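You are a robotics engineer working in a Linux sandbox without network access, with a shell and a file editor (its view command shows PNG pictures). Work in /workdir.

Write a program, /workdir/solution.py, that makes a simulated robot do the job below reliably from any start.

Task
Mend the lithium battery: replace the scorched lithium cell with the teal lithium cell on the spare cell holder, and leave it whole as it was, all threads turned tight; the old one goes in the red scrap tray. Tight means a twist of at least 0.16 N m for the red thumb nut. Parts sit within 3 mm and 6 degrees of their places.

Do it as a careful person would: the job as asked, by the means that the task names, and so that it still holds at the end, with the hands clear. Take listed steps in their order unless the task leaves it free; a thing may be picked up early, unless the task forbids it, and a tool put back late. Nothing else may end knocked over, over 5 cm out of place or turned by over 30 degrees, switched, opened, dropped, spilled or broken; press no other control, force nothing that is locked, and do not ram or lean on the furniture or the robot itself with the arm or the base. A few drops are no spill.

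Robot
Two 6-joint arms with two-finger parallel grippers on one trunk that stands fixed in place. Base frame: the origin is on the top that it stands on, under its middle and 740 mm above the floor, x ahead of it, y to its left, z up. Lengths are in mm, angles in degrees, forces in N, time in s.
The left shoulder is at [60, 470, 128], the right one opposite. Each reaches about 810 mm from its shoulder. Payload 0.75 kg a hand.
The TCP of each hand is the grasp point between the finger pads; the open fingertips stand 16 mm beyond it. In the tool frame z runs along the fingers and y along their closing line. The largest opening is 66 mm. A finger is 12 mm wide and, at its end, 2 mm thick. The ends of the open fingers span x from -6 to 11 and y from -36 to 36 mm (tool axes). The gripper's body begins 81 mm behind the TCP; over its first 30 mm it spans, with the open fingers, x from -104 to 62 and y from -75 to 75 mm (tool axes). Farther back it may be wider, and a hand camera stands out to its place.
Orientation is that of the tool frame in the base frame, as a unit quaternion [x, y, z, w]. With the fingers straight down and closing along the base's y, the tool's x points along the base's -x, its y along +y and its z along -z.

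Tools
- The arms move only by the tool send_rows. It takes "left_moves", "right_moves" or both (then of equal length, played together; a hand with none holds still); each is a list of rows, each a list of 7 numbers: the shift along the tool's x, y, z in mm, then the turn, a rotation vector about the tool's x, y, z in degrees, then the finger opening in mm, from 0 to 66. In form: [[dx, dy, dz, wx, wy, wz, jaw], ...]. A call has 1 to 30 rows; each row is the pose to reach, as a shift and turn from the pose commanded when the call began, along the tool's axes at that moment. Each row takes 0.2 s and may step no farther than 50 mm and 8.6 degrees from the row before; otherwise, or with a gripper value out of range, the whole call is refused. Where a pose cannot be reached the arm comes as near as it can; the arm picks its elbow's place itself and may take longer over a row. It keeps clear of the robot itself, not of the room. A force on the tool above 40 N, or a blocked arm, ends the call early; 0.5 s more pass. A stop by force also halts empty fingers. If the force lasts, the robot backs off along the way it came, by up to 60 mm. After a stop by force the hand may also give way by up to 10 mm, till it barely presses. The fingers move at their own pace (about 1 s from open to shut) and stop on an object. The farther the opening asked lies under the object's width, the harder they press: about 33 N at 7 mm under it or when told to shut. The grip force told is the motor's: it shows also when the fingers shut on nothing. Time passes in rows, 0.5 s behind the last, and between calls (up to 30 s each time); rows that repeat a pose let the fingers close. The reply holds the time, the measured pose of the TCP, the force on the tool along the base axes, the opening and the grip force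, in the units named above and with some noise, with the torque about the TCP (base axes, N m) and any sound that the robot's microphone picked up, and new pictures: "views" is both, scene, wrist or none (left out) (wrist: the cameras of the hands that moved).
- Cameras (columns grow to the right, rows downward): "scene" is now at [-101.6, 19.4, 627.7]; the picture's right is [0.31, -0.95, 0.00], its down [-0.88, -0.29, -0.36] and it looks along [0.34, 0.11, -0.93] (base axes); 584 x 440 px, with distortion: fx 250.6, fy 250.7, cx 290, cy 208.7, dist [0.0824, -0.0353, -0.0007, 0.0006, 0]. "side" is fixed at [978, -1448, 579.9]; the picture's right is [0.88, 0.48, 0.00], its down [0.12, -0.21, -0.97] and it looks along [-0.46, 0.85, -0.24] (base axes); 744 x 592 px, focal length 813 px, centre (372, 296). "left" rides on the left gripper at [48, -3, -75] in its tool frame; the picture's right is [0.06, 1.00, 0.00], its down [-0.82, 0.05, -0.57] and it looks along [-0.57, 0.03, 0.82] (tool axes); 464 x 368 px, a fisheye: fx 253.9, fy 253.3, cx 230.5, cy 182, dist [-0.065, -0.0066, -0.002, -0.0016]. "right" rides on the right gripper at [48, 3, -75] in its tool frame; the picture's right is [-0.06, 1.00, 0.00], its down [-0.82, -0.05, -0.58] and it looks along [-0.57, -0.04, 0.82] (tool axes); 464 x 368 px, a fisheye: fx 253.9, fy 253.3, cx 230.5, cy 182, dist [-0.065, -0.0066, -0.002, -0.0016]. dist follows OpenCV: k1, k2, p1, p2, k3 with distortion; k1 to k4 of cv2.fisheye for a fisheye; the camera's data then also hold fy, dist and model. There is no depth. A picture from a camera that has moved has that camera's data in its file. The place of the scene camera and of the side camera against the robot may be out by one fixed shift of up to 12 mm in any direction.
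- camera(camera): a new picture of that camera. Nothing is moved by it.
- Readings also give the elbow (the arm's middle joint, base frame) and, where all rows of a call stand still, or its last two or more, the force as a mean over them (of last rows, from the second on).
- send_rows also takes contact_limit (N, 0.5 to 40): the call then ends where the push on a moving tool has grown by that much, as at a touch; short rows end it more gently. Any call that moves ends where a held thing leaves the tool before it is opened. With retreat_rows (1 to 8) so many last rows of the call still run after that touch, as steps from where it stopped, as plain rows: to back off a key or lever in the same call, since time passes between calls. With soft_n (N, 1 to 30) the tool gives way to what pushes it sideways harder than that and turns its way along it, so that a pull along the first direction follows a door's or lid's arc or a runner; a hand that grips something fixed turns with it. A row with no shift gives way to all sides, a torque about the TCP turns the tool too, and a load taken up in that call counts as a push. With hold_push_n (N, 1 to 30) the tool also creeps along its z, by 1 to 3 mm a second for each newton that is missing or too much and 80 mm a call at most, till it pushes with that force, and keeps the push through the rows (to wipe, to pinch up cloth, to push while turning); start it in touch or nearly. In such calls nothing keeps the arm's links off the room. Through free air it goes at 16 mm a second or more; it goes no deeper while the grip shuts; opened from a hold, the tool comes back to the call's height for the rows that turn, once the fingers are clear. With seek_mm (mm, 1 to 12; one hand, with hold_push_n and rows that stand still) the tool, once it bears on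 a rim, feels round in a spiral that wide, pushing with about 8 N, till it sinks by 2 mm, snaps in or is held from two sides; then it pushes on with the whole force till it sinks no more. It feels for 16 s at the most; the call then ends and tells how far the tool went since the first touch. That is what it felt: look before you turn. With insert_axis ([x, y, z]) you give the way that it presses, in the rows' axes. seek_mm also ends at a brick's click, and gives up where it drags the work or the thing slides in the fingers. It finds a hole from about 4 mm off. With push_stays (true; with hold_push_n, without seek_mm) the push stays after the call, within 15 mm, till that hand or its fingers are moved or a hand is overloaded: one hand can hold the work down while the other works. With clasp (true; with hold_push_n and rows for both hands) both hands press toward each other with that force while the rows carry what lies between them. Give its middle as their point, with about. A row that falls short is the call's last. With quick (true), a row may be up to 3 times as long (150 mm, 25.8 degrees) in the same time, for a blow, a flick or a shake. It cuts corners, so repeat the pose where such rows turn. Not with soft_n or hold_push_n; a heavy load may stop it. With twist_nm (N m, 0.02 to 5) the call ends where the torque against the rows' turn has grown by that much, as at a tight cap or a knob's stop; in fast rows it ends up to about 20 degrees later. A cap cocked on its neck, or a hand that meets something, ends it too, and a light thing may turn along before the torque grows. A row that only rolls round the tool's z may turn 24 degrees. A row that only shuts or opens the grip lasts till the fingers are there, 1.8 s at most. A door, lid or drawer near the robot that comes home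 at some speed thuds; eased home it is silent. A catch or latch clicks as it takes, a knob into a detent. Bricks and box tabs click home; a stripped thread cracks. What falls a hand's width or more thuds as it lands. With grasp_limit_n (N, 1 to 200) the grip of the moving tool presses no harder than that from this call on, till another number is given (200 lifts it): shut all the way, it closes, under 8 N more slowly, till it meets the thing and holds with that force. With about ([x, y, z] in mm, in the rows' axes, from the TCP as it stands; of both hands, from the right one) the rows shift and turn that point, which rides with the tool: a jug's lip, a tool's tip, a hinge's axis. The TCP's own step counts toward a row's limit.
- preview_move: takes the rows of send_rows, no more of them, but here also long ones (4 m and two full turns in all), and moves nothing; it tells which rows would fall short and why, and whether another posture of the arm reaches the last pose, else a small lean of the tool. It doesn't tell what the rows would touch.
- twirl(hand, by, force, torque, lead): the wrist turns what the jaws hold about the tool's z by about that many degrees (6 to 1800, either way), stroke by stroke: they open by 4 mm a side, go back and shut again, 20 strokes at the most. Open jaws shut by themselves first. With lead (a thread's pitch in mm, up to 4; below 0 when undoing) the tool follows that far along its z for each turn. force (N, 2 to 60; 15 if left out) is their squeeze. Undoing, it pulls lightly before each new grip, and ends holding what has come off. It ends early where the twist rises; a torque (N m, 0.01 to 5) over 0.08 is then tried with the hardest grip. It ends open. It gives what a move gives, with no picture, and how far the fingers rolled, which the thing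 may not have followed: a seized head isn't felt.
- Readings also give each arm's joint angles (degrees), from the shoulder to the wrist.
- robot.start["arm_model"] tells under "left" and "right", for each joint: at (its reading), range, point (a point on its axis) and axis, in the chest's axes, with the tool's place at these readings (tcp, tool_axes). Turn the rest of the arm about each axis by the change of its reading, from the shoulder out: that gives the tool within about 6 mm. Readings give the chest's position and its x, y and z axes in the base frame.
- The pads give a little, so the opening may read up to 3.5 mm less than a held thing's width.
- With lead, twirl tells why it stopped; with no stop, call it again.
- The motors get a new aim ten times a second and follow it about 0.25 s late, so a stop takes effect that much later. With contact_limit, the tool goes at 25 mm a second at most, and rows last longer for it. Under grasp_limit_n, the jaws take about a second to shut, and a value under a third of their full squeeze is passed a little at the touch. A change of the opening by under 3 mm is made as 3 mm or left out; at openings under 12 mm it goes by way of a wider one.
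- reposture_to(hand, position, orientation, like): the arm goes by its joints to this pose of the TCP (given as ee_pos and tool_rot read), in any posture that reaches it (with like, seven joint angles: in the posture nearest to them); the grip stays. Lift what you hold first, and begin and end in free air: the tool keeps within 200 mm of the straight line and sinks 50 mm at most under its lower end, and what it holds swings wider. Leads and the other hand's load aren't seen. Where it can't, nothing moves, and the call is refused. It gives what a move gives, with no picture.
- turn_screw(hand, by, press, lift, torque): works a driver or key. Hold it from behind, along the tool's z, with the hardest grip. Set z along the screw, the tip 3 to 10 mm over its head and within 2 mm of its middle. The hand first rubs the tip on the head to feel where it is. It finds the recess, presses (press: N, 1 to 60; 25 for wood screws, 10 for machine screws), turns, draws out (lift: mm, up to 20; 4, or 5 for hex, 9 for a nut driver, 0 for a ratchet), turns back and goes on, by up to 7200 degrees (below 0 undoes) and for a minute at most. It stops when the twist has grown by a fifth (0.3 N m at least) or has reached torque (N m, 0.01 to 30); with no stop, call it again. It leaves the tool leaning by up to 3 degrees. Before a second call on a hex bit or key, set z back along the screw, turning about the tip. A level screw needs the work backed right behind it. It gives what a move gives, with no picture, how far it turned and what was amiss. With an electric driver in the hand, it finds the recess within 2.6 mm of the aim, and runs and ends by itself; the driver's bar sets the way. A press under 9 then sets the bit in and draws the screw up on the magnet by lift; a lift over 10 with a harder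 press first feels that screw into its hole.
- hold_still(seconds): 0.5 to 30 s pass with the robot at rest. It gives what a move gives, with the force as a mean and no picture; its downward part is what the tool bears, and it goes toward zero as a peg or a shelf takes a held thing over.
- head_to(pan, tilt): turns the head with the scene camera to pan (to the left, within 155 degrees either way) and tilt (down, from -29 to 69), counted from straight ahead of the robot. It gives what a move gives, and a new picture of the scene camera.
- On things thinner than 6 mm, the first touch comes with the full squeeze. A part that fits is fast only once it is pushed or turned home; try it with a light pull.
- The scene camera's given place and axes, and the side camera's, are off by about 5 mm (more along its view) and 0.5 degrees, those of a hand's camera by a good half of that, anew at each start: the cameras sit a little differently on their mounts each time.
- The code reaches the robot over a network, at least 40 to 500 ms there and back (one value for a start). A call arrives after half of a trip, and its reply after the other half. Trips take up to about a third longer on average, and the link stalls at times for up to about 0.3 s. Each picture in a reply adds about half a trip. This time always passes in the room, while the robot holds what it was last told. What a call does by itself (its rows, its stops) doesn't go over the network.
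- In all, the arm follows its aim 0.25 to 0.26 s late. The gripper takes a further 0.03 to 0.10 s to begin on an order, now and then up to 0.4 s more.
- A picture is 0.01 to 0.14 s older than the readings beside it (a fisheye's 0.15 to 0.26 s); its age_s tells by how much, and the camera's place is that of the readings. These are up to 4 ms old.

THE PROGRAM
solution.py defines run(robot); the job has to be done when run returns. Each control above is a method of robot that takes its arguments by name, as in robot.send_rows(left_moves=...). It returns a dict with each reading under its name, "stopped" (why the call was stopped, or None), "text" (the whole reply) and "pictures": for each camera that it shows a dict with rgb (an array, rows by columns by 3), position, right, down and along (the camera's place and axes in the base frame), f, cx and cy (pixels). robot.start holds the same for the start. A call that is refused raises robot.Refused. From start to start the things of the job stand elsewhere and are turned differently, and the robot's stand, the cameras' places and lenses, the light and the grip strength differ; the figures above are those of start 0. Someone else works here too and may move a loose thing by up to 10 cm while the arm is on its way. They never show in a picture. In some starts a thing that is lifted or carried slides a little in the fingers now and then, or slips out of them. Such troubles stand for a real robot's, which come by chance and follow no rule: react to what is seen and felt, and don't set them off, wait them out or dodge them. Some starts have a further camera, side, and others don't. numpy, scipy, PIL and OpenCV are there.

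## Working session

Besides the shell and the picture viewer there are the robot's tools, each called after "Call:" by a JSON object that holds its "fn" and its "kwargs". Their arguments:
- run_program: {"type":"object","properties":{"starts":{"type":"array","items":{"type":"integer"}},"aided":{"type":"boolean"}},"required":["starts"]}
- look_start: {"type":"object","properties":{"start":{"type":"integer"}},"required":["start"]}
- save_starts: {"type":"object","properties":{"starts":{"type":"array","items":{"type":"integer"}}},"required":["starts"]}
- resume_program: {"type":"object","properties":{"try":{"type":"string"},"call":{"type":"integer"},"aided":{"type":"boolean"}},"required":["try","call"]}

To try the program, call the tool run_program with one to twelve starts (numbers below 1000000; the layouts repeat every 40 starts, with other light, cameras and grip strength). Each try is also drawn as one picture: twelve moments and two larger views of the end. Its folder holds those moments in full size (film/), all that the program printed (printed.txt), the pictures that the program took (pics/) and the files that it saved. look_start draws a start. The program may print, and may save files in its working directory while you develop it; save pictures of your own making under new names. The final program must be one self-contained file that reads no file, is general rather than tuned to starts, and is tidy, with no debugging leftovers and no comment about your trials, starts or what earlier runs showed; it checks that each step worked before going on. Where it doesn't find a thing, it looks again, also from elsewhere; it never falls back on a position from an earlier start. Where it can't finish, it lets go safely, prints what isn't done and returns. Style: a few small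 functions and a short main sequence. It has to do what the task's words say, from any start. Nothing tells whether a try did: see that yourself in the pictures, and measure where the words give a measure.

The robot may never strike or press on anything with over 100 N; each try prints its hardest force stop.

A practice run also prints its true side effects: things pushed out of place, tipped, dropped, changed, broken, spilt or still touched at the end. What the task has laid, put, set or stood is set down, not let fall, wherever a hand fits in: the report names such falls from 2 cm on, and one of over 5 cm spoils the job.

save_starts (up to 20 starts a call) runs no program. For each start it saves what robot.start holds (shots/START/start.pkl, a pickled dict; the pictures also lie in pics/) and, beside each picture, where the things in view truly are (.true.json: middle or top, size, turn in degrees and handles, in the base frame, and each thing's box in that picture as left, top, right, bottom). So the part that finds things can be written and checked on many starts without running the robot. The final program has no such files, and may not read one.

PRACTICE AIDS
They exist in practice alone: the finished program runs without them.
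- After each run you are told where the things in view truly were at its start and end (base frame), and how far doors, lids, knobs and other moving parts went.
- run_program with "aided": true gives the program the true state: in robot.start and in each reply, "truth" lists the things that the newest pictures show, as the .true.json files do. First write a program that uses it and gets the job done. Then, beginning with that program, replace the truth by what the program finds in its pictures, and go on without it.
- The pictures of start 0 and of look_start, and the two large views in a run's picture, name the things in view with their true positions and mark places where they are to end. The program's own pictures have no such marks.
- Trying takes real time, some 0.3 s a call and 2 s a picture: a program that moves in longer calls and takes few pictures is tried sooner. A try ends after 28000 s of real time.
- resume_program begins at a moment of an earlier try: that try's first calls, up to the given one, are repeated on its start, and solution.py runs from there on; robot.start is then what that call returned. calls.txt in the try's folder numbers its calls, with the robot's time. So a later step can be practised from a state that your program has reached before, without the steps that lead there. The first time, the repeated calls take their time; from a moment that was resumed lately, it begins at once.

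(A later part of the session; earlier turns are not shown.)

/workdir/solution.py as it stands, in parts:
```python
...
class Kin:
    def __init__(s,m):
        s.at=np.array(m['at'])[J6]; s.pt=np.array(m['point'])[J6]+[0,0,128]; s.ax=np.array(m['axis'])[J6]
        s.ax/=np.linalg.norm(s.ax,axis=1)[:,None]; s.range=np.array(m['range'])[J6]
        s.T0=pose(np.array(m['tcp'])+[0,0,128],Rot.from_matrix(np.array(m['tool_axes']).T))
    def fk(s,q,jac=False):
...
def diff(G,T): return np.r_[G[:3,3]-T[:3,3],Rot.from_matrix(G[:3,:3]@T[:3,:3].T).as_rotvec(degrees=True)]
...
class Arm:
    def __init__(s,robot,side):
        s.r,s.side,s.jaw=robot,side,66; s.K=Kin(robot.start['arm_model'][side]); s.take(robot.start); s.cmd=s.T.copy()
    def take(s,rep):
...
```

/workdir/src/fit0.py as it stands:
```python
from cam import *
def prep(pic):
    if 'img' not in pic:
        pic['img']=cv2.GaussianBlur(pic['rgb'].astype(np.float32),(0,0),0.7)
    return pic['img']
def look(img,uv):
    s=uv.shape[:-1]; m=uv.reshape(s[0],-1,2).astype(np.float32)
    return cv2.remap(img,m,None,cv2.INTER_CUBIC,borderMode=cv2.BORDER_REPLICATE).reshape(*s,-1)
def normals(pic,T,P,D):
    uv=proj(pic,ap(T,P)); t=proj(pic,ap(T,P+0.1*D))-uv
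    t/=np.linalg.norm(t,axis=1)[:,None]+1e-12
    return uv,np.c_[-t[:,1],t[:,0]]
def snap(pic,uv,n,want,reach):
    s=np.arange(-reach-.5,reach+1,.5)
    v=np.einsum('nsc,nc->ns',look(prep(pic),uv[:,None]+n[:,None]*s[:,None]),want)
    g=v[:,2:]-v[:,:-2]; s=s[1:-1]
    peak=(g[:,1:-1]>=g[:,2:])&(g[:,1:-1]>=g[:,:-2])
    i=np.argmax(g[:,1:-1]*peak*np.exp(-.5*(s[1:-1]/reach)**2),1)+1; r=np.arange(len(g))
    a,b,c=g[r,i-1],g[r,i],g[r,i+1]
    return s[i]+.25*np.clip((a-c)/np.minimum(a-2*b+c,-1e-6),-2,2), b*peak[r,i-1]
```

View /workdir/v/m.png

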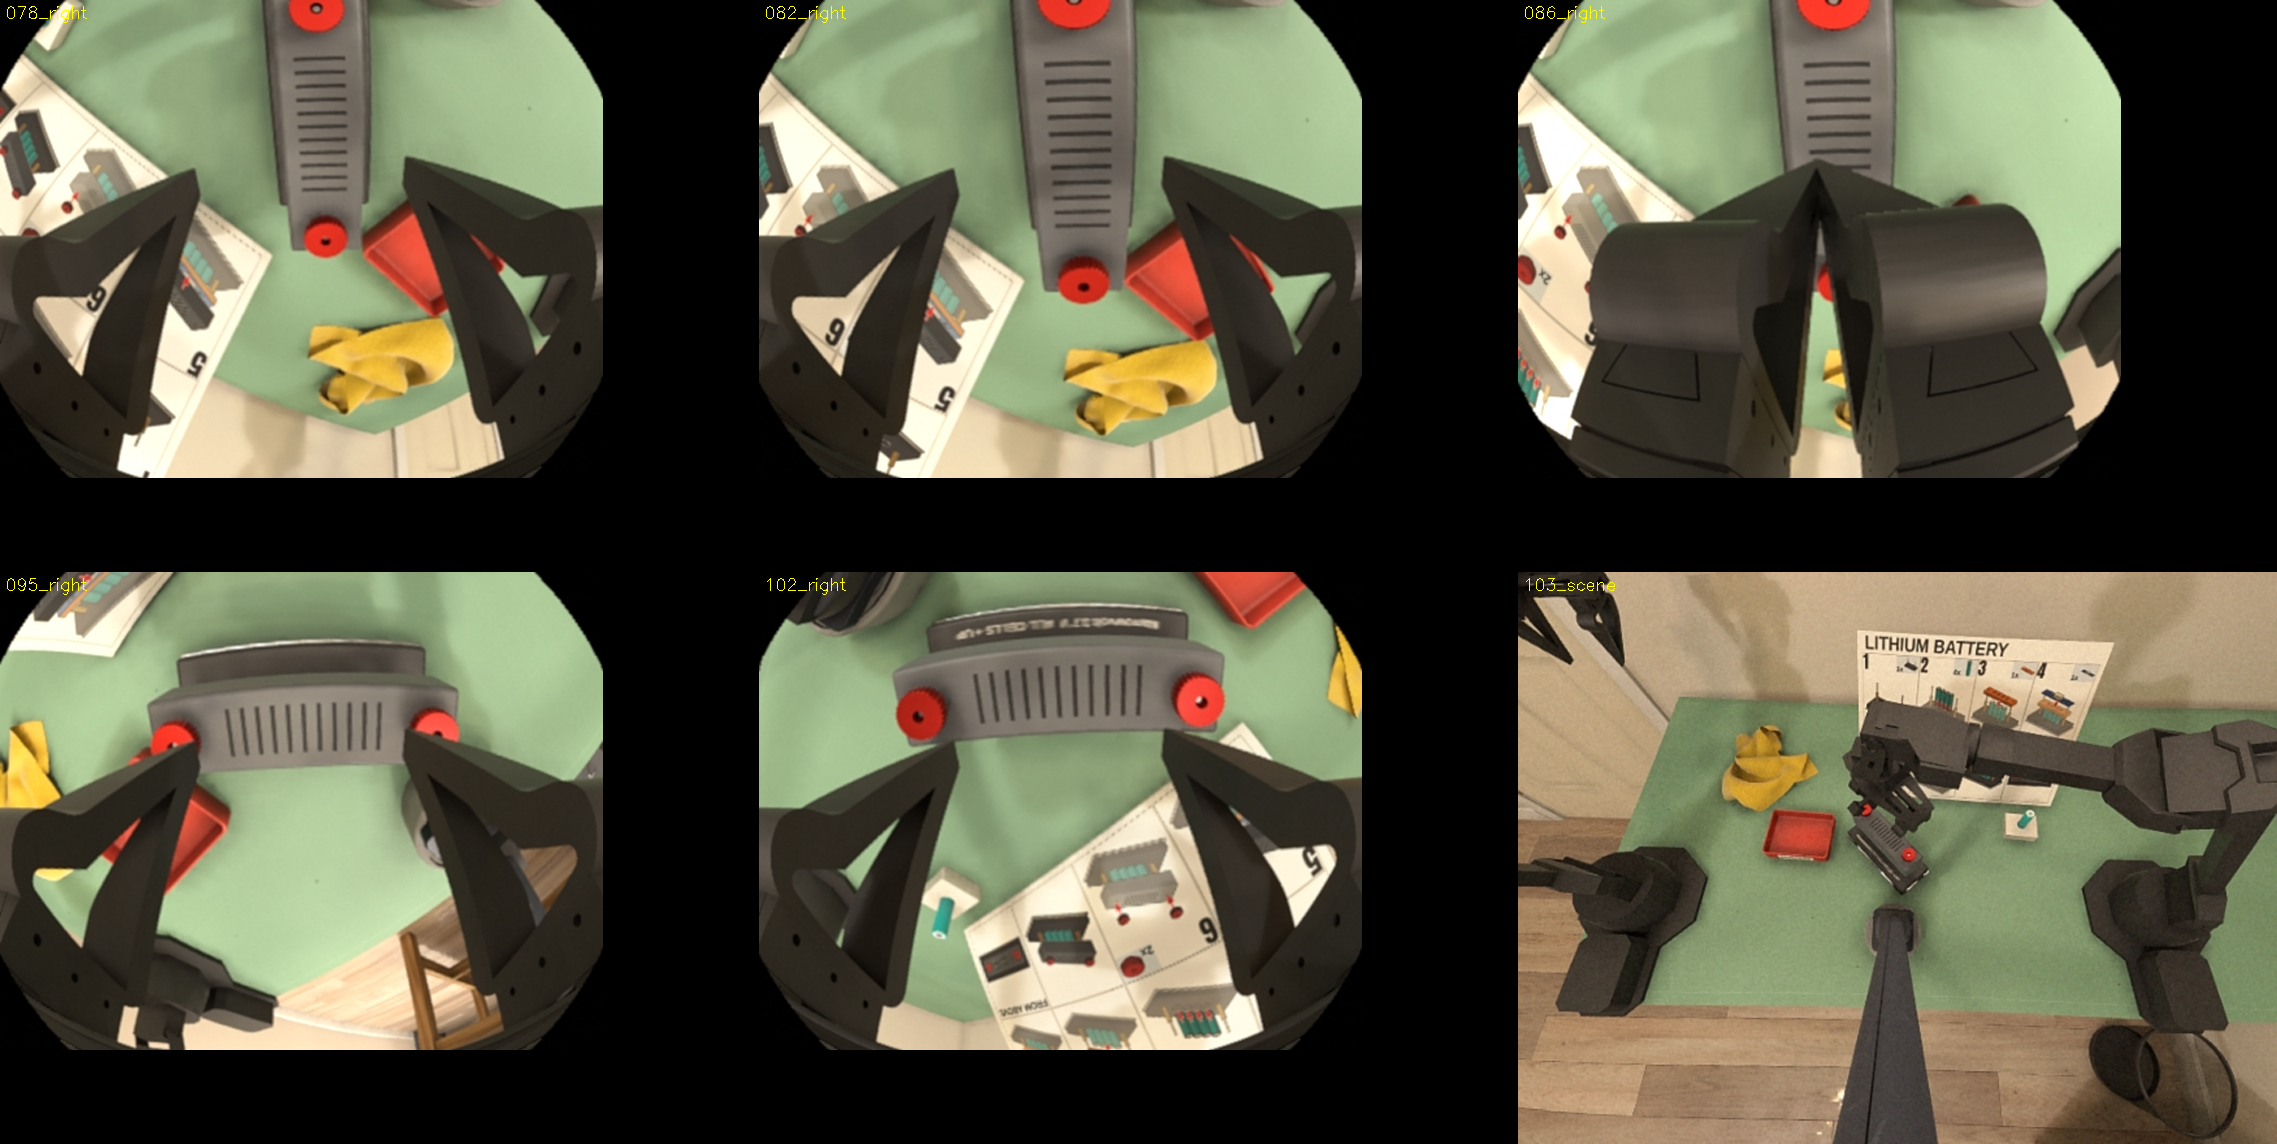

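```bash
cd /workdir && python3 - <<'E'
import pickle,numpy as np
log,notes=pickle.load(open('runs/005_start9/log.pkl','rb'))
print(log[5][2]['text']); print({k:v for k,v in log[5][2].items() if k not in('text','truth')})
log,notes=pickle.load(open('runs/004_start7/log.pkl','rb'))
for l in log[1:]:
    if l[2].get('pictures'): print(l[2]['pictures']); print(l[2].get('truth')); break
E
cat ana3.py ana4.py; python3 calfing2.py | tail -18
```

```text
time: 7.4
left_ee_pos: [253.7, 332.9, 361.5]
left_tool_rot: [0.0, 1.0, 0.003, -0.003]
left_wrist_force: [1.1, 1.0, 0.8]
left_mean force: [0.8, -0.18, 1.0]
left_moment: [-0.06, 0.06, -0.03]
left_width: 66.0
left_grip_force: 0.0
left_joint angles: [35.3, -17.2, 0.0, 81.8, 0.0, 115.9, 35.2]
left_elbow: [34.0, 489.1, 432.2]
right_ee_pos: [200.9, -152.9, 168.3]
right_tool_rot: [-0.26, 0.966, -0.008, 0.002]
right_wrist_force: [-4.0, -10.8, -2.8]
right_mean force: [-3.8, -10.87, -3.46]
right_moment: [-0.09, -0.03, 0.02]
right_width: 66.0
right_grip_force: 0.0
right_joint angles: [66.5, -0.8, 0.0, 102.5, -0.7, 78.9, 36.5]
right_elbow: [82.1, -419.1, 429.1]
right joints allow a turn about the tool's z of: [130.0, -210.0]
chest position: [-0.1, 0.0, 127.9]
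chest axes: [[1.0, 0.0, 0.0], [0.0, 1.0, 0.0], [0.0, 0.0, 1.0]]
head pan, tilt: [17.7, 57.2]
{'stopped': None, 'time': 7.4, 'left_ee_pos': [253.7, 332.9, 361.5], 'left_tool_rot': [0.0, 1.0, 0.003, -0.003], 'left_wrist_force': [1.1, 1.0, 0.8], 'left_mean force': [0.8, -0.18, 1.0], 'left_moment': [-0.06, 0.06, -0.03], 'left_width': 66.0, 'left_grip_force': 0.0, 'left_joint angles': [35.3, -17.2, 0.0, 81.8, 0.0, 115.9, 35.2], 'left_elbow': [34.0, 489.1, 432.2], 'right_ee_pos': [200.9, -152.9, 168.3], 'right_tool_rot': [-0.26, 0.966, -0.008, 0.002], 'right_wrist_force': [-4.0, -10.8, -2.8], 'right_mean force': [-3.8, -10.87, -3.46], 'right_moment': [-0.09, -0.03, 0.02], 'right_width': 66.0, 'right_grip_force': 0.0, 'right_joint angles': [66.5, -0.8, 0.0, 102.5, -0.7, 78.9, 36.5], 'right_elbow': [82.1, -419.1, 429.1], "right joints allow a turn about the tool's z of": [130.0, -210.0], 'chest position': [-0.1, 0.0, 127.9], 'chest axes': [[1.0, 0.0, 0.0], [0.0, 1.0, 0.0], [0.0, 0.0, 1.0]], 'head pan, tilt': [17.7, 57.2], 'pictures': {}}
import sys; sys.path[:0]=['src','.']
from bundle import *; from mont import mont
F=pickle.load(open('v/fits.pkl','rb'))
def model(g,key):
    return [box(0,0,g['hz'],96,g['hl'],g['hw'],GREY)]+[box(g['sp']*i,0,96,96.2,g['sw'],g['sl'],BLACK) for i in range(-5,6)]+[s for x in (-60,60) for s in (cyl(x,0,g['n0'],g['n1'],g['nd'],RED),cyl(x,0,g['n1'],g['n1']+.1,g['nh'],BLACK))]+[box(0,0,0,g['bz'],g['bl'],g['bw'],DARK)]
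g=dict(hz=60,hl=154,hw=42,sp=7,sw=2,sl=24,n0=101,n1=109,nd=24,nh=5.5,bz=20,bl=170,bw=70)
for run in ('runs/004_start18','runs/004_start7'):
  for h in ('left','right'):
    V=[[l['rep']['pictures'][l['side']],T,mask,(),0] for d,l,B,T,mask,info in F if d==run and l['side']==h]
    print(run,h); g1=bundle(V,model,g,5); bundle(V,model,g1,2,(1.5,1.5),intr=True)
import sys; sys.path[:0]=['src','.']
from bundle import *; from mont import mont
C0={'left':ex([47.6,-2.8,-75.3,-28.07,-26.44,83.62]),'right':ex([47.5,2.75,-75.3,-26.86,-28.52,90.2])}
F=pickle.load(open('v/fits.pkl','rb'))
A=[box(0,0,56.3,96,152.5,41,GREY)]+[s for x in (-60,60) for s in (cyl(x,0,101.5,108.9,23.15,RED),cyl(x,0,108.9,109,5.3,BLACK))]+[box(0,0,0,24,170.6,71.3,DARK)]
S=np.array(A+[box(7*i,0,96,96.2,2,24,BLACK) for i in range(-5,6)]);A=np.array(A)
out=[]
for d,l,B,T,mask,info in F:
    h=l['side'];pic=l['rep']['pictures'][h]
    T=search(pic,A,T,mask,[flat(x,y,0) for x in np.arange(-9,10,1.5) for y in (-1.5,0,1.5)])
    T,_=refine(pic,A,T,mask,[10,10,10,5,5,5],reaches=(5,3))
    T,info=refine(pic,S,T,mask,[10,10,10,5,5,5],reaches=(3,2,2,1.5))
    out.append((d,l,B,T,mask,info))
pickle.dump(out,open('v/fits2.pkl','wb'))
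[-3.94  0.09 -1.5   0.    0.    0.  ] [2.44 1.59 2.64 0.   0.   0.  ]
[-17.8   -5.53   4.23   9.28  12.32   1.87  14.81] 0.4242695432826777 0.15809736149349482 [-3.98  0.08 -1.24 -0.04  0.03  0.03] [2.42 1.45 3.02 0.15 0.14 0.24]
[-14.03  -1.56   7.98  14.66   9.2    2.99  16.23] 0.24911403961689937 0.09736251497298716 [-0.   -0.    0.16  0.01  0.09  0.03] [2.12 1.27 3.21 0.4  0.41 0.25]
[-14.02  -1.56   7.93  14.5    9.67   3.18  16.17] 0.191013601354166 0.08791782549239584 [ 0.   -0.01  0.11  0.01  0.09  0.03] [2.12 1.26 3.21 0.4  0.41 0.26]
[-14.01  -1.57   7.93  14.46   9.81   3.2   16.15] 0.17459764837353942 0.08796910123143382 [ 0.01 -0.    0.1   0.01  0.09  0.03] [2.12 1.26 3.21 0.41 0.42 0.25]
[[-3.33 -2.53  8.62 -0.12  0.09 -1.22]
 [-1.87  0.24  1.49 -0.19  0.79  0.52]
 [-2.97 -0.28  0.29 -0.4  -0.12 -0.18]
 [-0.39 -1.74  1.25 -0.29  0.16  0.09]
 [ 3.96  0.89 -1.8   0.73  0.04  0.15]
 [-2.3  -0.89 -1.44 -0.17  0.35  0.23]
 [-3.25  0.58  3.55 -0.59 -0.28 -0.3 ]
 [ 1.88  0.89  0.98  0.12  1.11  0.07]
 [-3.44  1.29  2.83 -0.74 -0.47  0.01]
 [ 1.08 -0.41  1.14  0.28  0.55 -0.04]
 [-2.08  1.64  2.82 -0.3   0.16  0.16]
 [-3.57  0.38  0.16 -0.85  0.57  0.4 ]]Traceback (most recent call last):
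  File "<stdin>", line 4, in <module>
ValueError: too many values to unpack (expected 2)
```

```bash
mkdir -p /workdir/old && cd /workdir && mv ana*.py calfing.py old/ && cp -r src old/src0 && cat > src/geo.py <<'E'
import cv2
import numpy as np
from scipy.optimize import least_squares
from scipy.spatial.transform import Rotation


# ---------------------------------------------------------------- poses (4 x 4, mm and degrees)

def pose(place=(0, 0, 0), turn=(0, 0, 0)):
    T = np.eye(4)
    T[:3, :3] = cv2.Rodrigues(np.radians(np.array(turn, float)))[0]
    T[:3, 3] = place
    return T


def flat(x=0, y=0, z=0, yaw=0):
    return pose((x, y, z), (0, 0, yaw))


def frame(place, axes):
    T = pose(place)
    T[:3, :3] = axes
    return T


def to_pose(v):
    return pose(v[:3], v[3:])


def to_vector(T):
    return np.r_[T[:3, 3], Rotation.from_matrix(T[:3, :3]).as_rotvec(degrees=True)]


def inv(T):
    return frame(-T[:3, :3].T @ T[:3, 3], T[:3, :3].T)


def apply(T, points):
    return np.asarray(points, float) @ T[:3, :3].T + T[:3, 3]


def gap(goal, T):
    """Shift and turn, along the base's axes, that take T to the goal."""
    return to_vector(frame(goal[:3, 3] - T[:3, 3], goal[:3, :3] @ T[:3, :3].T))


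def yaw_of(T):
    return np.degrees(np.arctan2(T[1, 0], T[0, 0]))


def raised(T, height):
    return pose((0, 0, height)) @ T


def norm(v):
    return np.linalg.norm(v, axis=-1)


def unit(v):
    return v / (norm(v)[..., None] + 1e-9)


def grid(*ranges):
    return np.stack(np.meshgrid(*ranges, indexing='ij'), -1).reshape(-1, len(ranges))


def span(half, step):
    return np.arange(-round(half / step), round(half / step) + 1) * step


DOWN = pose(turn=(0, 180, 0))


E
cat > src/vis.py <<'E'
from geo import *
# ---------------------------------------------------------------- pictures and shapes

BENCH, GREY, DARK, BLACK = (135, 170, 125), (125, 120, 115), (60, 57, 55), (35, 30, 30)
RED, TEAL, BROWN, WHITE = (220, 45, 35), (20, 150, 150), (65, 45, 35), (225, 220, 210)
ORANGE, BLUE, BRASS, BEIGE = (230, 120, 35), (35, 65, 150), (200, 160, 70), (215, 205, 175)


def box(x, y, z0, z1, length, width, colour):
    return [0, x, y, (z0 + z1) / 2, length / 2, width / 2, (z1 - z0) / 2, *colour]


def rod(x, y, z0, z1, width, colour):
    return [1, *box(x, y, z0, z1, width, width, colour)[1:]]


def cast(shape, T, rays):
    """Distance and colour at which rays from the origin meet a shape placed at T."""
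    eye, half = inv(T)[:3, 3] - shape[:, 1:4], shape[:, 4:7]
    d = (rays @ T[:3, :3])[:, None] + 1e-9
    near, far = (-eye - half * np.sign(d)) / d, (-eye + half * np.sign(d)) / d
    a, b = (d[..., :2] ** 2).sum(-1), (d[..., :2] * eye[:, :2]).sum(-1)
    square = b * b - a * ((eye[:, :2] ** 2).sum(-1) - half[:, 0] ** 2)
    root, is_rod = np.sqrt(abs(square)) * np.sign(square), shape[:, 0] > 0
    enter = np.where(is_rod, (-b - root) / a, near[..., :2].max(-1))
    leave = np.where(is_rod, (-b + root) / a, far[..., :2].min(-1))
    depth = np.maximum(enter, near[..., 2])
    depth[(depth > np.minimum(leave, far[..., 2])) | (depth < 0)] = 1e4
    hit = np.arange(len(rays)), depth.argmin(1)
    return depth[hit], shape[hit[1], 7:] * np.where(enter[hit] > near[..., 2][hit], .7, 1)[:, None]


def paint(bodies, rays):
    depth, colour = np.full(len(rays), 9e3), np.tile(np.array(BENCH, float), (len(rays), 1))
    for shape, T in bodies:
        d, c = cast(shape, T, rays)
        colour[d < depth] = c[d < depth]
        depth = np.minimum(depth, d)
    return depth, colour


def outline(shape, eye):
    """Points on a shape's edges as seen from the eye, the edges' directions and each point's solid."""
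    rows = []
    for index, solid in enumerate(shape):
        middle, half = solid[1:4], solid[4:7]
        levels = np.array([[0, 0, 1], [0, 0, -1]])[:2 if half[2] > .3 else 1]
        if solid[0]:
            angles = np.linspace(0, 2 * np.pi, max(12, int(4 * half[0])), endpoint=False)
            ring = np.c_[np.cos(angles), np.sin(angles), 0 * angles]
            rows += [np.c_[middle + (ring + z) * half, np.cross([0, 0, 1], ring), 0 * angles + index] for z in levels]
            x, y, _ = eye - middle
            angles = np.arctan2(y, x) + np.arccos(min(1, half[0] / np.hypot(x, y))) * np.array([1, -1])
            corners, lines = np.c_[np.cos(angles), np.sin(angles), 0 * angles], []
        else:
            corners = np.array([[1, 1, 0], [1, -1, 0], [-1, -1, 0], [-1, 1, 0]])
            lines = [(corners[i] + z, corners[i - 1] + z) for z in levels for i in range(4)]
        for a, b in lines + [(c - levels[0], c + levels[0]) for c in corners]:
            count = int(norm((b - a) * half) / 2.5)
            along = (np.arange(count)[:, None] + .5) / max(count, 1)
            rows.append(np.c_[middle + (a + along * (b - a)) * half, np.tile([*unit(b - a), index], (count, 1))])
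    rows = np.vstack(rows)
    return rows[:, :3], rows[:, 3:6], rows[:, 6].astype(int)


class View:
    """A picture with its lens; T is the camera's pose and mask the pixels that show the room."""

    def __init__(self, picture, T=None):
        self.rgb = picture['rgb']
        self.image = cv2.GaussianBlur(self.rgb.astype(np.float32), (0, 0), .7)
        self.fisheye, self.dist = picture.get('model') == 'fisheye', np.array(picture.get('dist', np.zeros(5)), float)
        self.K = np.array([[picture['f'], 0, picture['cx']], [0, picture.get('fy', picture['f']), picture['cy']], [0, 0, 1]])
        given = frame(picture['position'], np.c_[picture['right'], picture['down'], picture['along']])
        self.T = given if T is None else T
        self.mask = np.zeros(self.rgb.shape[:2], np.uint8)
        cv2.circle(self.mask, (int(picture['cx']), int(picture['cy'])), 245 if self.fisheye else 999, 1, -1)
        self.mask[:3] = self.mask[-3:] = self.mask[:, :3] = self.mask[:, -3:] = 0

    def pixels(self, points):
        """Where points in the camera's frame appear."""
        k, r = self.dist, norm(points[..., :2]) + 1e-9
        if self.fisheye:
            t = np.arctan2(r, points[..., 2])
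            bent = t * np.polyval([*k[::-1], 1], t * t)
        else:
            t = np.minimum(r / np.maximum(points[..., 2], 1e-3), 1.7)
            bent = t * np.polyval([k[4], k[1], k[0], 1], t * t)
        return points[..., :2] * (bent / r)[..., None] * np.diag(self.K)[:2] + self.K[:2, 2]

    def rays(self, pixels):
        undistort = cv2.fisheye.undistortPoints if self.fisheye else cv2.undistortPoints
        xy = undistort(np.array(pixels, float).reshape(-1, 1, 2), self.K, self.dist)[:, 0]
        return unit(np.c_[xy, np.ones(len(xy))])

    def on_level(self, pixels, height):
        rays = self.rays(pixels) @ self.T[:3, :3].T
        return self.T[:3, 3] + rays * (height - self.T[2, 3]) / np.minimum(rays[:, 2:], -1e-3)

    def sample(self, pixels, image=None):
        spots = pixels.reshape(len(pixels), -1, 2).astype(np.float32)
        values = cv2.remap(self.image if image is None else image, spots, None, cv2.INTER_CUBIC, borderMode=cv2.BORDER_REPLICATE)
        return values.reshape(*pixels.shape[:-1], -1)

    def shows(self, pixels):
        column, row = np.clip(np.round(pixels).astype(int), 0, np.array(self.mask.shape[::-1]) - 1).T
        return self.mask[row, column] > 0

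    def across(self, T, points, directions):
        """Pixels of edge points and the edges' normals in the picture."""
        pixels = self.pixels(apply(T, points))
        along = unit(self.pixels(apply(T, points + .1 * directions)) - pixels)
        return pixels, along[:, ::-1] * [-1, 1]

    def edges(self, shape, T, others=()):
        """The visible edge points of a shape at T (camera frame), with the change of colour due across each."""
        points, directions, solids = outline(shape, inv(T)[:3, 3])
        pixels, normals = self.across(T, points, directions)
        seen, bodies = apply(T, points), [(shape, T), *others]
        keep = self.shows(pixels) & (seen[:, 2] > 10)
        keep[keep] = paint(bodies, unit(seen[keep]))[0] > norm(seen[keep]) - .5
        change = np.zeros_like(points)
        if keep.any():
            sides = [paint(bodies, self.rays((pixels + side * normals)[keep]))[1] for side in (1, -1)]
            change[keep] = sides[0] - sides[1]
        change -= .5 * change.mean(1, keepdims=True)
        keep = norm(change) > 15
        return points[keep], directions[keep], unit(change[keep]), solids[keep]

    def snap(self, pixels, normals, change, reach):
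        """The nearby pixels at which the colour changes as it should, and how clearly (0 to 1)."""
        steps = np.arange(-reach - 1, reach + 1.1, .5)
        profile = (self.sample(pixels[:, None] + normals[:, None] * steps[:, None]) * change[:, None]).sum(-1)
        slope = profile[:, 2:] - profile[:, :-2]
        a, b, c, steps = slope[:, :-2], slope[:, 1:-1], slope[:, 2:], steps[2:-2]
        peaks = b * (b >= a) * (b >= c)
        best = np.arange(len(b)), (peaks * np.exp(-.5 * (steps / reach) ** 2)).argmax(1)
        shift = steps[best[1]] + .25 * np.clip((a - c)[best] / np.minimum((a - 2 * b + c)[best], -1e-6), -2, 2)
        return pixels + shift[:, None] * normals, np.clip((peaks[best] - 3) / 10, 0, 1)

    def search(self, edges, poses, blur):
        """The pose among many whose edges match the picture best."""
        points, directions, change = (a[::len(a) // 150 + 1] for a in edges[:3])
        step = self.across(poses[len(poses) // 2], points, directions)[1] * blur * 1.6
        image, scores = cv2.GaussianBlur(self.image, (0, 0), blur), []
        for some in np.array_split(poses, len(poses) // 2000 + 1):
            pixels = self.pixels(points @ some[:, :3, :3].transpose(0, 2, 1) + some[:, None, :3, 3])
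            match = ((self.sample(pixels + step, image) - self.sample(pixels - step, image)) * change).sum(-1)
            scores.append(np.tanh(np.maximum(match, -10) / 40).mean(1))
        return poses[np.concatenate(scores).argmax()]

    def refine(self, edges_at, prior, slack, T, reaches):
        """Pulls the pose T onto the edges in the picture; gives it, the share of edges met and their weight."""
        v, hold = to_vector(inv(prior) @ T), 1 / np.square(slack)
        for reach in reaches:
            points, directions, change = edges_at(prior @ to_pose(v))[:3]
            if len(points) < 12:
                return T, 0, np.diag(hold)
            pixels, normals = self.across(prior @ to_pose(v), points, directions)
            found, clear = self.snap(pixels, normals, change, reach)

            def miss(v):
                return ((self.pixels(apply(prior @ to_pose(v), points)) - found) * normals).sum(1)

            for _ in range(4):
                r = miss(v)
                J = np.stack([miss(v + .01 * e) - r for e in np.eye(6)], 1) / .01
                weighted = J.T * clear / (4 + (8 * r / reach) ** 2)
                v = v - np.linalg.solve(weighted @ J + np.diag(hold), weighted @ r + hold * v)
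        self.last = points, prior @ to_pose(v), clear * (abs(miss(v)) < 1)  #DEV
        return prior @ to_pose(v), np.mean(clear * (abs(miss(v)) < 1)), weighted @ J

    def fit(self, shape, guess, reach, turn, slack, others=()):
        """Pose (base frame) and match of a shape that lies within reach and turn of the guess."""
        to_camera = inv(self.T)
        others = [(s, to_camera @ T) for s, T in others]
        T = prior = to_camera @ guess
        pixel = norm(apply(T, shape[0, 1:4])) / self.K[0, 0]
        for blur in (3, 1.2):
            edges, step = self.edges(shape, T, others), 1.6 * blur * pixel
            if len(edges[0]) < 12:
                return guess, 0
            swing = min(turn, np.degrees(step / abs(edges[0][:, :2]).max())) or 1
            moves = grid(span(reach, step), span(reach, step), [0], span(turn, swing))
            T = self.search(edges, T @ np.array([flat(*move) for move in moves]), blur)
            reach, turn = min(reach, 1.5 * step), min(turn, 1.5 * swing)
        T, match, self.weight = self.refine(lambda T: self.edges(shape, T, others), prior, slack, T, (5, 3, 2, 1.5))
        return self.T @ T, match


E
cat > src/arm.py <<'E'
from vis import *
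# ---------------------------------------------------------------- the arms

JOINTS = [0, 1, 3, 4, 5, 6]
MOUNT = {'left': pose((47.6, -2.8, -75.3), (-28.07, -26.44, 83.62)),
         'right': pose((47.5, 2.75, -75.3), (-26.86, -28.52, 90.2))}
FINGER_EDGES = np.array([[[-12.8, 0, -50.6], [-2.07, 0, 13.2]], [[-.15, 0, 16.15], [6.5, 0, 16.15]],
                         [[8.32, 3.6, 14.6], [14.46, 9.81, -10]]])
FINGER_RIM = np.array([[-18, 0, -70], [-2.5, -1, 17], [9, -1, 18], [9, 4, 18], [15, 11, -7], [18, 32, -25], [22, 60, -50]])


class Arm:
    """An arm whose joint errors are learnt from its camera and whose friction is learnt from its readings."""

    def __init__(self, robot, side):
        self.robot, self.side, self.jaw = robot, side, 66
        model, chest = robot.start['arm_model'][side], np.array(robot.start['chest position'])
        self.zero, self.limits, points, axes = (np.array(model[key])[JOINTS] for key in ('at', 'range', 'point', 'axis'))
        self.points, self.axes = points + chest, unit(axes)
        self.tool = frame(model['tcp'] + chest, Rotation.from_matrix(np.transpose(model['tool_axes'])).as_matrix())
        self.errors, self.mount = np.zeros(8), MOUNT[side]
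        self.sag, self.band = np.zeros(6), np.array([.3, 1., .75, .35, .35, .35])
        self.read(robot.start)
        self.command = self.nominal(self.q)

    def chain(self, q):
        """The tool's pose at these true joint angles and its rates of change with them."""
        T, axes, points = np.eye(4), [], []
        for axis, point, angle in zip(self.axes, self.points, q - self.zero):
            axes.append(T[:3, :3] @ axis)
            points.append(apply(T, point))
            turn = pose(turn=axis * angle)
            T = T @ frame(point - apply(turn, point), turn[:3, :3])
        T = T @ self.tool
        return T, np.c_[np.radians(np.cross(axes, T[:3, 3] - points)), axes].T

    def nominal(self, q):
        return self.chain(q)[0]

    def bend(self, q, errors):
        """How far the joints truly are from their readings: offsets, and give under the arm's weight."""
        lever = self.chain(q)[1][2, 1:3] - [-7, -5]
        return errors[:6] + np.r_[0, errors[6:] * lever, 0, 0, 0]

    def actual(self, q, errors=None):
        return self.nominal(q + self.bend(q, self.errors if errors is None else errors))

    def solve(self, goal, q, bent=True):
        for _ in range(25):
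            T, rates = self.chain(q + bent * self.bend(q, self.errors))
            miss = gap(goal, T)
            if abs(miss).max() < .01:
                return q
            step = np.linalg.solve(rates.T @ rates + 1e-4 * np.eye(6), rates.T @ miss)
            q = q + step * min(1, 25 / abs(step).max())
        return None

    def joints_for(self, goal, margin=8):
        """Joint angles, elbow up and clear of their limits, for a pose of the tool; None if out of reach."""
        x, y, _ = goal[:3, 3] - self.points[0]
        waist = self.zero[0] + (np.degrees(np.arctan2(y, x)) - yaw_of(frame((0, 0, 0), np.c_[np.cross(self.axes[1], (0, 0, 1)), np.eye(3)[:, 1:]]))) * self.axes[0, 2]
        q = np.array([(waist + 180) % 360 - 180, 0, 90, 0, 90, 0])
        q[5] = to_vector(inv(self.nominal(q)) @ goal)[5]
        q = self.solve(goal, q)
        if q is not None:
            q[5] = (q[5] + 180) % 360 - 180
            if (q > self.limits[:, 0] + margin).all() and (q < self.limits[:, 1] - margin).all():
                return q
        return None

    def read(self, reply):
        side = self.side
        told = frame(reply[side + '_ee_pos'], Rotation.from_quat(reply[side + '_tool_rot']).as_matrix())
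        angles = np.array(reply[side + '_joint angles'])[JOINTS]
        T, rates = self.chain(angles)
        trust = np.array([1, 1, 1, .5, .5, .5])
        self.q = angles + np.linalg.lstsq(np.r_[rates * trust[:, None], np.eye(6) * .5], np.r_[gap(told, T) * trust, np.zeros(6)], rcond=None)[0]
        self.T, self.width, self.reply = self.actual(self.q), reply[side + '_width'], reply
        return reply

    def send(self, aims, **options):
        """Sends joint aims as rows, in as many steps and calls as they need."""
        poses = [self.command]
        for aim in aims:
            last = poses[-1]
            v = to_vector(inv(last) @ self.nominal(aim))
            count = int(max(norm(v[:3]) / 45, norm(v[3:]) / 8.3)) + 1
            poses += [last @ to_pose(v * (i + 1) / count) for i in range(count)]
        for first in range(1, len(poses), 20):
            some = poses[first:first + 20]
            rows = [[*map(float, to_vector(inv(self.command) @ T)), float(self.jaw)] for T in some]
            self.read(self.robot.send_rows(**{self.side + '_moves': rows}, **options))
            self.command = some[-1]
            if self.reply['stopped']:
                self.resume()
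                return False
        return True

    def resume(self):
        """Takes up from wherever a control has left the arm."""
        self.command = self.nominal(self.q + self.sag)

    def path(self, goal, q1, stride):
        """Joint angles along the straight line to the goal."""
        count = int(max(norm(goal[:3, 3] - self.T[:3, 3]) / stride, abs(q1 - self.q).max() / 7.5)) + 1
        way = []
        for t in np.arange(1, count) / count:
            q = self.q + t * (q1 - self.q)
            way.append(self.solve(frame(self.T[:3, 3] * (1 - t) + goal[:3, 3] * t, self.actual(q)[:3, :3]), q))
        return [q for q in way if q is not None] + [q1]

    def step(self, goal, stride=12, **options):
        """One straight move: each joint is led by its friction and then left at rest."""
        q1 = self.joints_for(goal, 1)
        if q1 is None:
            raise Trouble('the %s arm cannot reach %s' % (self.side, goal[:3, 3].round()))
        way = np.array([self.q] + self.path(goal, q1, stride))
        heading = np.clip(np.diff(way, axis=0) * (len(way) - 1) / .1, -1, 1)
        led = way[1:] + heading * self.band
        aims = np.array([way[0] + heading[0] * self.band, *led, led[-1], q1]) + self.sag
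        if not self.send(aims, **options):
            return False
        short = np.clip(q1 - self.q, -1.5, 1.5)
        REC.notes.append(('step', len(REC.log) - 1, self.side, way[0], q1, self.q, self.sag.copy(), self.band.copy()))  #DEV
        self.sag = self.sag + .55 * short
        self.band = np.clip(self.band + .2 * np.clip(short, -.3, .3) * heading[-1], .1, 2)
        return True

    def move(self, goal, within=4, stride=30):
        """Goes to the goal and corrects until the tool is that near."""
        for _ in range(6):
            self.step(goal, stride)
            if norm(gap(goal, self.T) * [1, 1, .6, 1.5, 1.5, 1.5]) < within:
                return

    def grip(self, jaw, **options):
        self.jaw = jaw
        self.read(self.robot.send_rows(**{self.side + '_moves': [[0, 0, 0, 0, 0, 0, float(jaw)]] * 2}, **options))

    def view(self):
        """A picture of the hand's camera, with the fingers masked."""
        self.grip(self.jaw, views='wrist')
        view = View(self.reply['pictures'][self.side], self.T @ self.mount)
        rim = np.linspace(FINGER_RIM[:-1], FINGER_RIM[1:], 6, axis=1).reshape(-1, 3) + [0, self.width / 2, 0]
        for side in (1, -1):
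            pixels = view.pixels(apply(inv(self.mount), rim * [1, side, 1]))
            corners = [[230 + side * 400, pixels[-1, 1]], [230 + side * 400, 500], [pixels[0, 0], 500]]
            cv2.fillPoly(view.mask, [np.r_[pixels, corners].astype(np.int32)], 0)
        return view

    def find_mount(self, view):
        """Places the camera on the hand by the outline of the open fingers; gives the match."""
        points = np.linspace(FINGER_EDGES[:, 0], FINGER_EDGES[:, 1], 24, axis=1).reshape(-1, 3) + [0, 33, 0]
        directions = np.repeat(unit(FINGER_EDGES[:, 1] - FINGER_EDGES[:, 0]), 24, 0)
        edges = np.r_[points, points * [1, -1, 1]], np.r_[directions, directions * [-1, 1, -1]], np.full((144, 3), -.577)
        prior = inv(MOUNT[self.side])
        T = view.search(edges, prior @ np.array([pose(v) for v in grid(span(8, 1), span(6, 1), span(9, 3))]), 1.5)
        camera = MOUNT[self.side][:3, 3]
        edges = (edges[0] - camera, *edges[1:])
        T, match, _ = view.refine(lambda T: edges, prior @ pose(camera), [6, 6, 8, .6, .6, .6], T @ pose(camera), (4, 3, 2, 1.5))
        return pose(camera) @ inv(T), match

    def calibrate(self, sights, guess):
        """Finds the joint errors from sights (joint angles, pose in the camera, weight) of one thing on the bench."""
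        floor = np.diag([.3, .3, .4, .15, .15, .1]) ** 2
        roots = [np.linalg.cholesky(np.linalg.inv(np.linalg.inv(w + 1e-3 * np.eye(6)) + floor)).T for _, _, w in sights]

        def miss(x):
            thing = flat(x[8], x[9], 0, x[10])
            misses = [root @ to_vector(inv(self.actual(q, x[:8]) @ self.mount @ T) @ thing) for (q, T, _), root in zip(sights, roots)]
            return np.concatenate(misses + [x[:8] / [1, 1.5, 1.5, 2, 3, 2, .1, .1]])

        x = least_squares(miss, np.r_[self.errors, guess[:2, 3], yaw_of(guess)], loss='soft_l1', f_scale=2, max_nfev=15).x
        self.errors = x[:8]
        self.T = self.actual(self.q)
        return flat(x[8], x[9], 0, x[10]), np.sqrt(np.mean(miss(x) ** 2))


class Trouble(Exception):
    """A step that did not work."""


E
cat > src/rec.py <<'E'


import pickle as _pickle, traceback as _tb
np.set_printoptions(precision=2, suppress=True, linewidth=200)
class Recorder:
    def __init__(s, robot):
        s.r, s.start, s.Refused, s.log, s.notes = robot, robot.start, robot.Refused, [], []
        s.log.append(('start', {}, s.lean(robot.start))); s.truth = {}; s.last = robot.start
    def lean(s, rep):
        rep = dict(rep)
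        rep['pictures'] = {k: {a: (cv2.imencode('.png', b)[1] if a == 'rgb' else b) for a, b in p.items()} for k, p in rep.get('pictures', {}).items()}
        return rep
    def __getattr__(s, name):
        def call(**k):
            rep = getattr(s.r, name)(**k)
            s.log.append((name, k, s.lean(rep))); s.last = rep
            return rep
        return call
_run = run
def run(robot):
    global REC
    REC = Recorder(robot)
    try:
        _run(REC)
    except BaseException:
        print(_tb.format_exc())
    finally:
        _pickle.dump((REC.log, REC.notes), open('log.pkl', 'wb'))
E
cat > mk.py <<'E'
import sys,re
args=[a for a in sys.argv[1:] if a!='-final']; out=''
for f in args:
    s=open('/workdir/src/'+f+'.py').read()
    out+=re.sub(r'(?m)^from \w+ import \*\n','',s)
if '-final' in sys.argv: out=''.join(l for l in out.splitlines(True) if '#DEV' not in l).rstrip()+'\n'
open('/workdir/solution.py','w').write(out)
E
cat > t1.py <<'E'
import sys,pickle,time; sys.path[:0]=['src','.']
from arm import *
np.set_printoptions(precision=2, suppress=True, linewidth=200)
class R: pass
for s in (2,9,0,14):
    r=R(); r.start=pickle.load(open('shots/%d/start.pkl'%s,'rb'))
    for side in ('left','right'):
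        a=Arm(r,side); t=time.time()
        v=View(r.start['pictures'][side]); m,q=a.find_mount(v); t1=time.time()
        print(s,side,a.q,a.chain(a.q)[1][2],'mount',gap(m,MOUNT[side]),q,t1-t, a.joints_for(a.T),time.time()-t1)
        print('   ',[a.joints_for(flat(200,0,100,y)@DOWN) for y in (0,100,-100)])
E
python3 t1.py
```

```text
2 left [ 48.92  -1.4   71.47   0.01 110.46  48.89] [-0.   -5.8  -4.89 -0.    0.03  0.  ] mount [ 4.29  0.9  -1.56 -0.08  0.44  0.1 ] 1.0 0.06281042098999023 [ 48.92  -1.4   71.47   0.01 110.46  48.89] 0.004224061965942383
    [array([73.39, 28.84, 73.14,  0.05, 78.03, 73.34]), None, array([ 73.39,  28.85,  73.12,  -0.01,  78.07, -26.64])]
2 right [ 61.47  29.77  34.95   0.01 115.71  61.36] [ 0.   -8.21 -4.71 -0.    0.03  0.  ] mount [-2.37 -0.71 -1.25 -0.32 -0.17  0.06] 0.9911396766185762 0.05872011184692383 [ 61.47  29.77  34.95   0.01 115.71  61.36] 0.004403114318847656
    [array([73.4 , 28.89, 73.05,  0.05, 78.07, 73.35]), array([ 73.4 ,  28.9 ,  73.02,  -0.02,  78.11, -26.64]), None]
9 left [ 35.28 -17.2   81.67  -0.04 115.96  35.21] [-0.   -4.15 -4.7  -0.    0.02  0.  ] mount [-1.23 -1.3   6.24  0.32 -0.16  0.29] 0.9997181476275127 0.05602598190307617 [ 35.28 -17.2   81.67  -0.04 115.96  35.21] 0.004088163375854492
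    [array([73.4 , 28.85, 73.11,  0.04, 78.04, 73.34]), None, array([ 73.41,  28.85,  73.12,  -0.02,  78.07, -26.64])]
9 right [ 0.08 -3.92 99.09  0.   85.38  0.13] [ 0.   -5.86 -5.18  0.    0.03  0.  ] mount [ 3.18  0.73 -6.36 -0.34  0.15 -0.1 ] 0.9722222222222222 0.05666756629943848 [ 0.08 -3.92 99.09  0.   85.38  0.13] 0.0025665760040283203
    [array([73.38, 28.88, 73.08,  0.05, 78.06, 73.33]), array([ 73.4 ,  28.89,  73.07,  -0.02,  78.1 , -26.64]), None]
0 left [  7.49  -8.68  88.77  -0.08 100.45   7.42] [-0.   -5.36 -5.13 -0.    0.03  0.  ] mount [-3.43 -2.33  7.96  0.61  0.03 -0.86] 0.7482359309991201 0.054900169372558594 [  7.49  -8.68  88.77  -0.08 100.45   7.42] 0.003081798553466797
    [array([73.39, 28.9 , 73.07,  0.04, 78.05, 73.34]), None, array([ 73.4 ,  28.91,  73.05,  -0.03,  78.09, -26.64])]
0 right [ 0.07 -3.79 99.   -0.13 85.51  0.07] [ 0.   -5.86 -5.17 -0.01  0.04 -0.  ] mount [-2.03  0.63  1.46 -0.75 -0.13  0.1 ] 0.9917642235491011 0.05778217315673828 [ 0.07 -3.79 99.   -0.13 85.51  0.07] 0.002524137496948242
    [array([73.38, 28.85, 73.13,  0.04, 78.03, 73.32]), array([ 73.39,  28.87,  73.09,  -0.02,  78.08, -26.66]), None]
14 left [ 0.12 -3.79 88.72 -0.13 95.6   0.19] [-0.   -5.88 -5.19 -0.01  0.03  0.  ] mount [-0.54 -0.09 -1.11  0.28 -0.07  0.13] 1.0 0.05791282653808594 [ 0.12 -3.79 88.72 -0.13 95.59  0.19] 0.002542734146118164
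    [array([73.39, 28.82, 73.21,  0.05, 77.99, 73.34]), None, array([ 73.4 ,  28.83,  73.19,  -0.02,  78.02, -26.64])]
14 right [ 31.1  -13.68  98.08   0.13  96.11  30.92] [ 0.   -4.95 -5.18  0.01  0.03  0.  ] mount [-0.08 -1.02  5.33 -0.18 -0.05  0.14] 0.9930555555555556 0.05504250526428223 [ 31.1  -13.68  98.08   0.13  96.11  30.92] 0.0030219554901123047
    [array([73.41, 28.91, 73.08,  0.05, 78.03, 73.35]), array([ 73.43,  28.91,  73.08,  -0.02,  78.06, -26.62]), None]
```

```bash
cd /workdir && python3 - <<'E'
s=open('src/arm.py').read()
a=s.index("        waist = self.zero[0]"); b=s.index("        q[5] = to_vector(inv(self.nominal(q))")
s=s[:a]+"        q = np.array([np.degrees(np.arctan2(y, x)) * self.axes[0, 2], 0, 90, 0, 90, 0])\n"+s[b:]
open('src/arm.py','w').write(s)
E
cat > src/exp3.py <<'E'
from arm import *
HOOD=[box(0,0,56.3,96,152.5,41,GREY)]; SLOTS=[box(7*i,0,96,96.2,2,24,BLACK) for i in range(-5,6)]
def nut(x): return [rod(x,0,101.5,108.9,23.15,RED),rod(x,0,108.9,109,5.3,BLACK)]
BASE=[box(0,0,0,24,170.6,71.3,DARK)]
def truth(name,rep=None):
    return [t for t in (rep or REC.last)['truth'] if name in t['name']]
def tell(a,tag=''):
    r=a.reply; print(tag,'stop',r['stopped'],'T',a.T[:3,3],'yaw %.1f'%yaw_of(a.T@DOWN),'w',a.width,'F',r[a.side+'_wrist_force'],'M',r[a.side+'_moment'])
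def extra(a):
    print('   TEXT',[l for l in a.reply['text'].split('\n') if not l.startswith(('left_','right_','chest','head','time'))])
def over(a,P,yaw,h,ang=15):
    return flat(*P[:3],yaw)@pose((48-(h+75)*np.tan(np.radians(ang)),0,h))@DOWN
def snapshot(a,tag):
    v=a.view(); REC.notes.append(('view',len(REC.log)-1,a.side,tag,v.T,a.T,a.mount,v.mask)); return v
def locate(a,parts,B,reach=12,turn=4,tag='',slack=[30,30,10,4,4,8]):
    v=snapshot(a,tag); T,m=v.fit(np.array(parts),B,reach,turn,slack)
    if len(parts)>1 and parts[0]==HOOD[0]: T,m=v.fit(np.array(parts+SLOTS),T,0,0,slack)
    print('fit',tag,to_vector(inv(B)@T),'%.2f'%m); return v,T,m
def setup(robot):
    t=truth('battery base',robot.start)[0]; B=flat(*t['centre'][:2],0,t['yaw'])
    side='right' if B[1,3]<20 else 'left'; arms={s:Arm(robot,s) for s in ('left','right')}
    for s,k in (('left',1),('right',-1)):
        a=arms[s]; a.move(flat(230,380*k,330,-20*k)@DOWN,30)
    a=arms[side]; a.mount,m=a.find_mount(a.view()); print('mount',gap(a.mount,MOUNT[side]),m)
    y0=yaw_of(B); y0=min((y0,y0+180),key=lambda y:abs((a.joints_for(flat(*B[:2,3],200,y)@DOWN,-20))[5]))
    B=flat(*B[:2,3],0,y0); sights=[]; G=B; allp=HOOD+nut(-60)+nut(60)+BASE
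    for dy,h,ang in ((0,110,20),(0,65,22),(60,100,12),(-60,100,12),(0,150,25)):
        a.move(over(a,apply(B,(0,0,96)),y0+dy,h,ang),10)
        v,T,m=locate(a,allp,B,30 if not sights else 12,8 if not sights else 4,'cal')
        sights.append((a.q,inv(v.T)@T,v.weight)); B,rms=a.calibrate(sights,T); print('cal',a.errors,B[:3,3],yaw_of(B),rms)
    print('truth',G[:3,3],yaw_of(G))
    return arms,a,B
def run(robot):
    arms,a,B=setup(robot); y0=yaw_of(B); allp=HOOD+nut(-60)+nut(60)+BASE
    for x in (60,-60):
        G=B@pose((x,0,114.5))@DOWN
        a.jaw=66; a.move(raised(G,30),2); v,T,m=locate(a,allp,B,4,1,'nut',[5,5,3,.5,.5,2]); allp=HOOD+nut(-60)+BASE
        G=flat(*apply(T,(x,0,114.5)),y0)@DOWN
        a.jaw=40; a.move(raised(G,14),1); a.move(G,.8,8); tell(a,'at nut'); print(gap(G,a.T)); snapshot(a,'at nut')
        for i in range(3):
            a.read(robot.twirl(hand=a.side,by=-1800,force=15,lead=-.8)); a.resume(); tell(a,'twirl'); extra(a)
            if a.reply[a.side+'_grip_force']>3: break
        a.jaw=10; G=a.T; a.step(raised(G,5)); tell(a,'lift');snapshot(a,'held nut'); a.move(raised(G,40)); tell(a,'lift'); snapshot(a,'held nut'); print(truth('nut'))
        k=1 if a.side=='left' else -1
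        P=flat(110+x*.5,200*k,17.5,0)@DOWN
        a.move(raised(P,140),10); a.move(raised(P,15),3); a.move(P,1.5,8); tell(a,'park'); a.grip(40); a.move(raised(P,40)); a.jaw=66; snapshot(a,'parked nut'); print(truth('nut')); a.move(raised(P,140),10)
    for dy,h,ang in ((0,60,22),(60,70,12),(-60,70,12)):
        a.move(over(a,apply(B,(0,0,96)),y0+dy,h,ang),10); locate(a,HOOD+BASE,B,tag='hood')
    G=B@pose((0,0,92))@DOWN; a.move(raised(G,40),2); a.move(G,1,8); a.grip(20); tell(a,'hood grip'); snapshot(a,'hood held')
    for h in (8,16,30,60): a.step(raised(G,h),6); tell(a,'lift'); snapshot(a,'hood held')
    P=flat(30,220*k,92-56.3,90*k*-1)@DOWN
    a.move(raised(P,120),10); snapshot(a,'hood held'); a.move(raised(P,15),3); a.move(P,1.5,8); tell(a,'park'); a.grip(66); a.move(raised(P,60)); snapshot(a,'parked hood'); print(truth('')); a.move(raised(P,140),10)
    for dy,h,ang in ((0,60,22),(0,40,22),(45,50,15),(90,50,8),(-45,50,15),(-90,50,8),(-90,50,22),(0,100,22)):
        a.move(over(a,apply(B,(0,0,96)),y0+dy,h,ang),10); snapshot(a,'board')
    print(truth(''))
E
python3 mk.py geo vis arm exp3 rec
```

```text
(no output)
```

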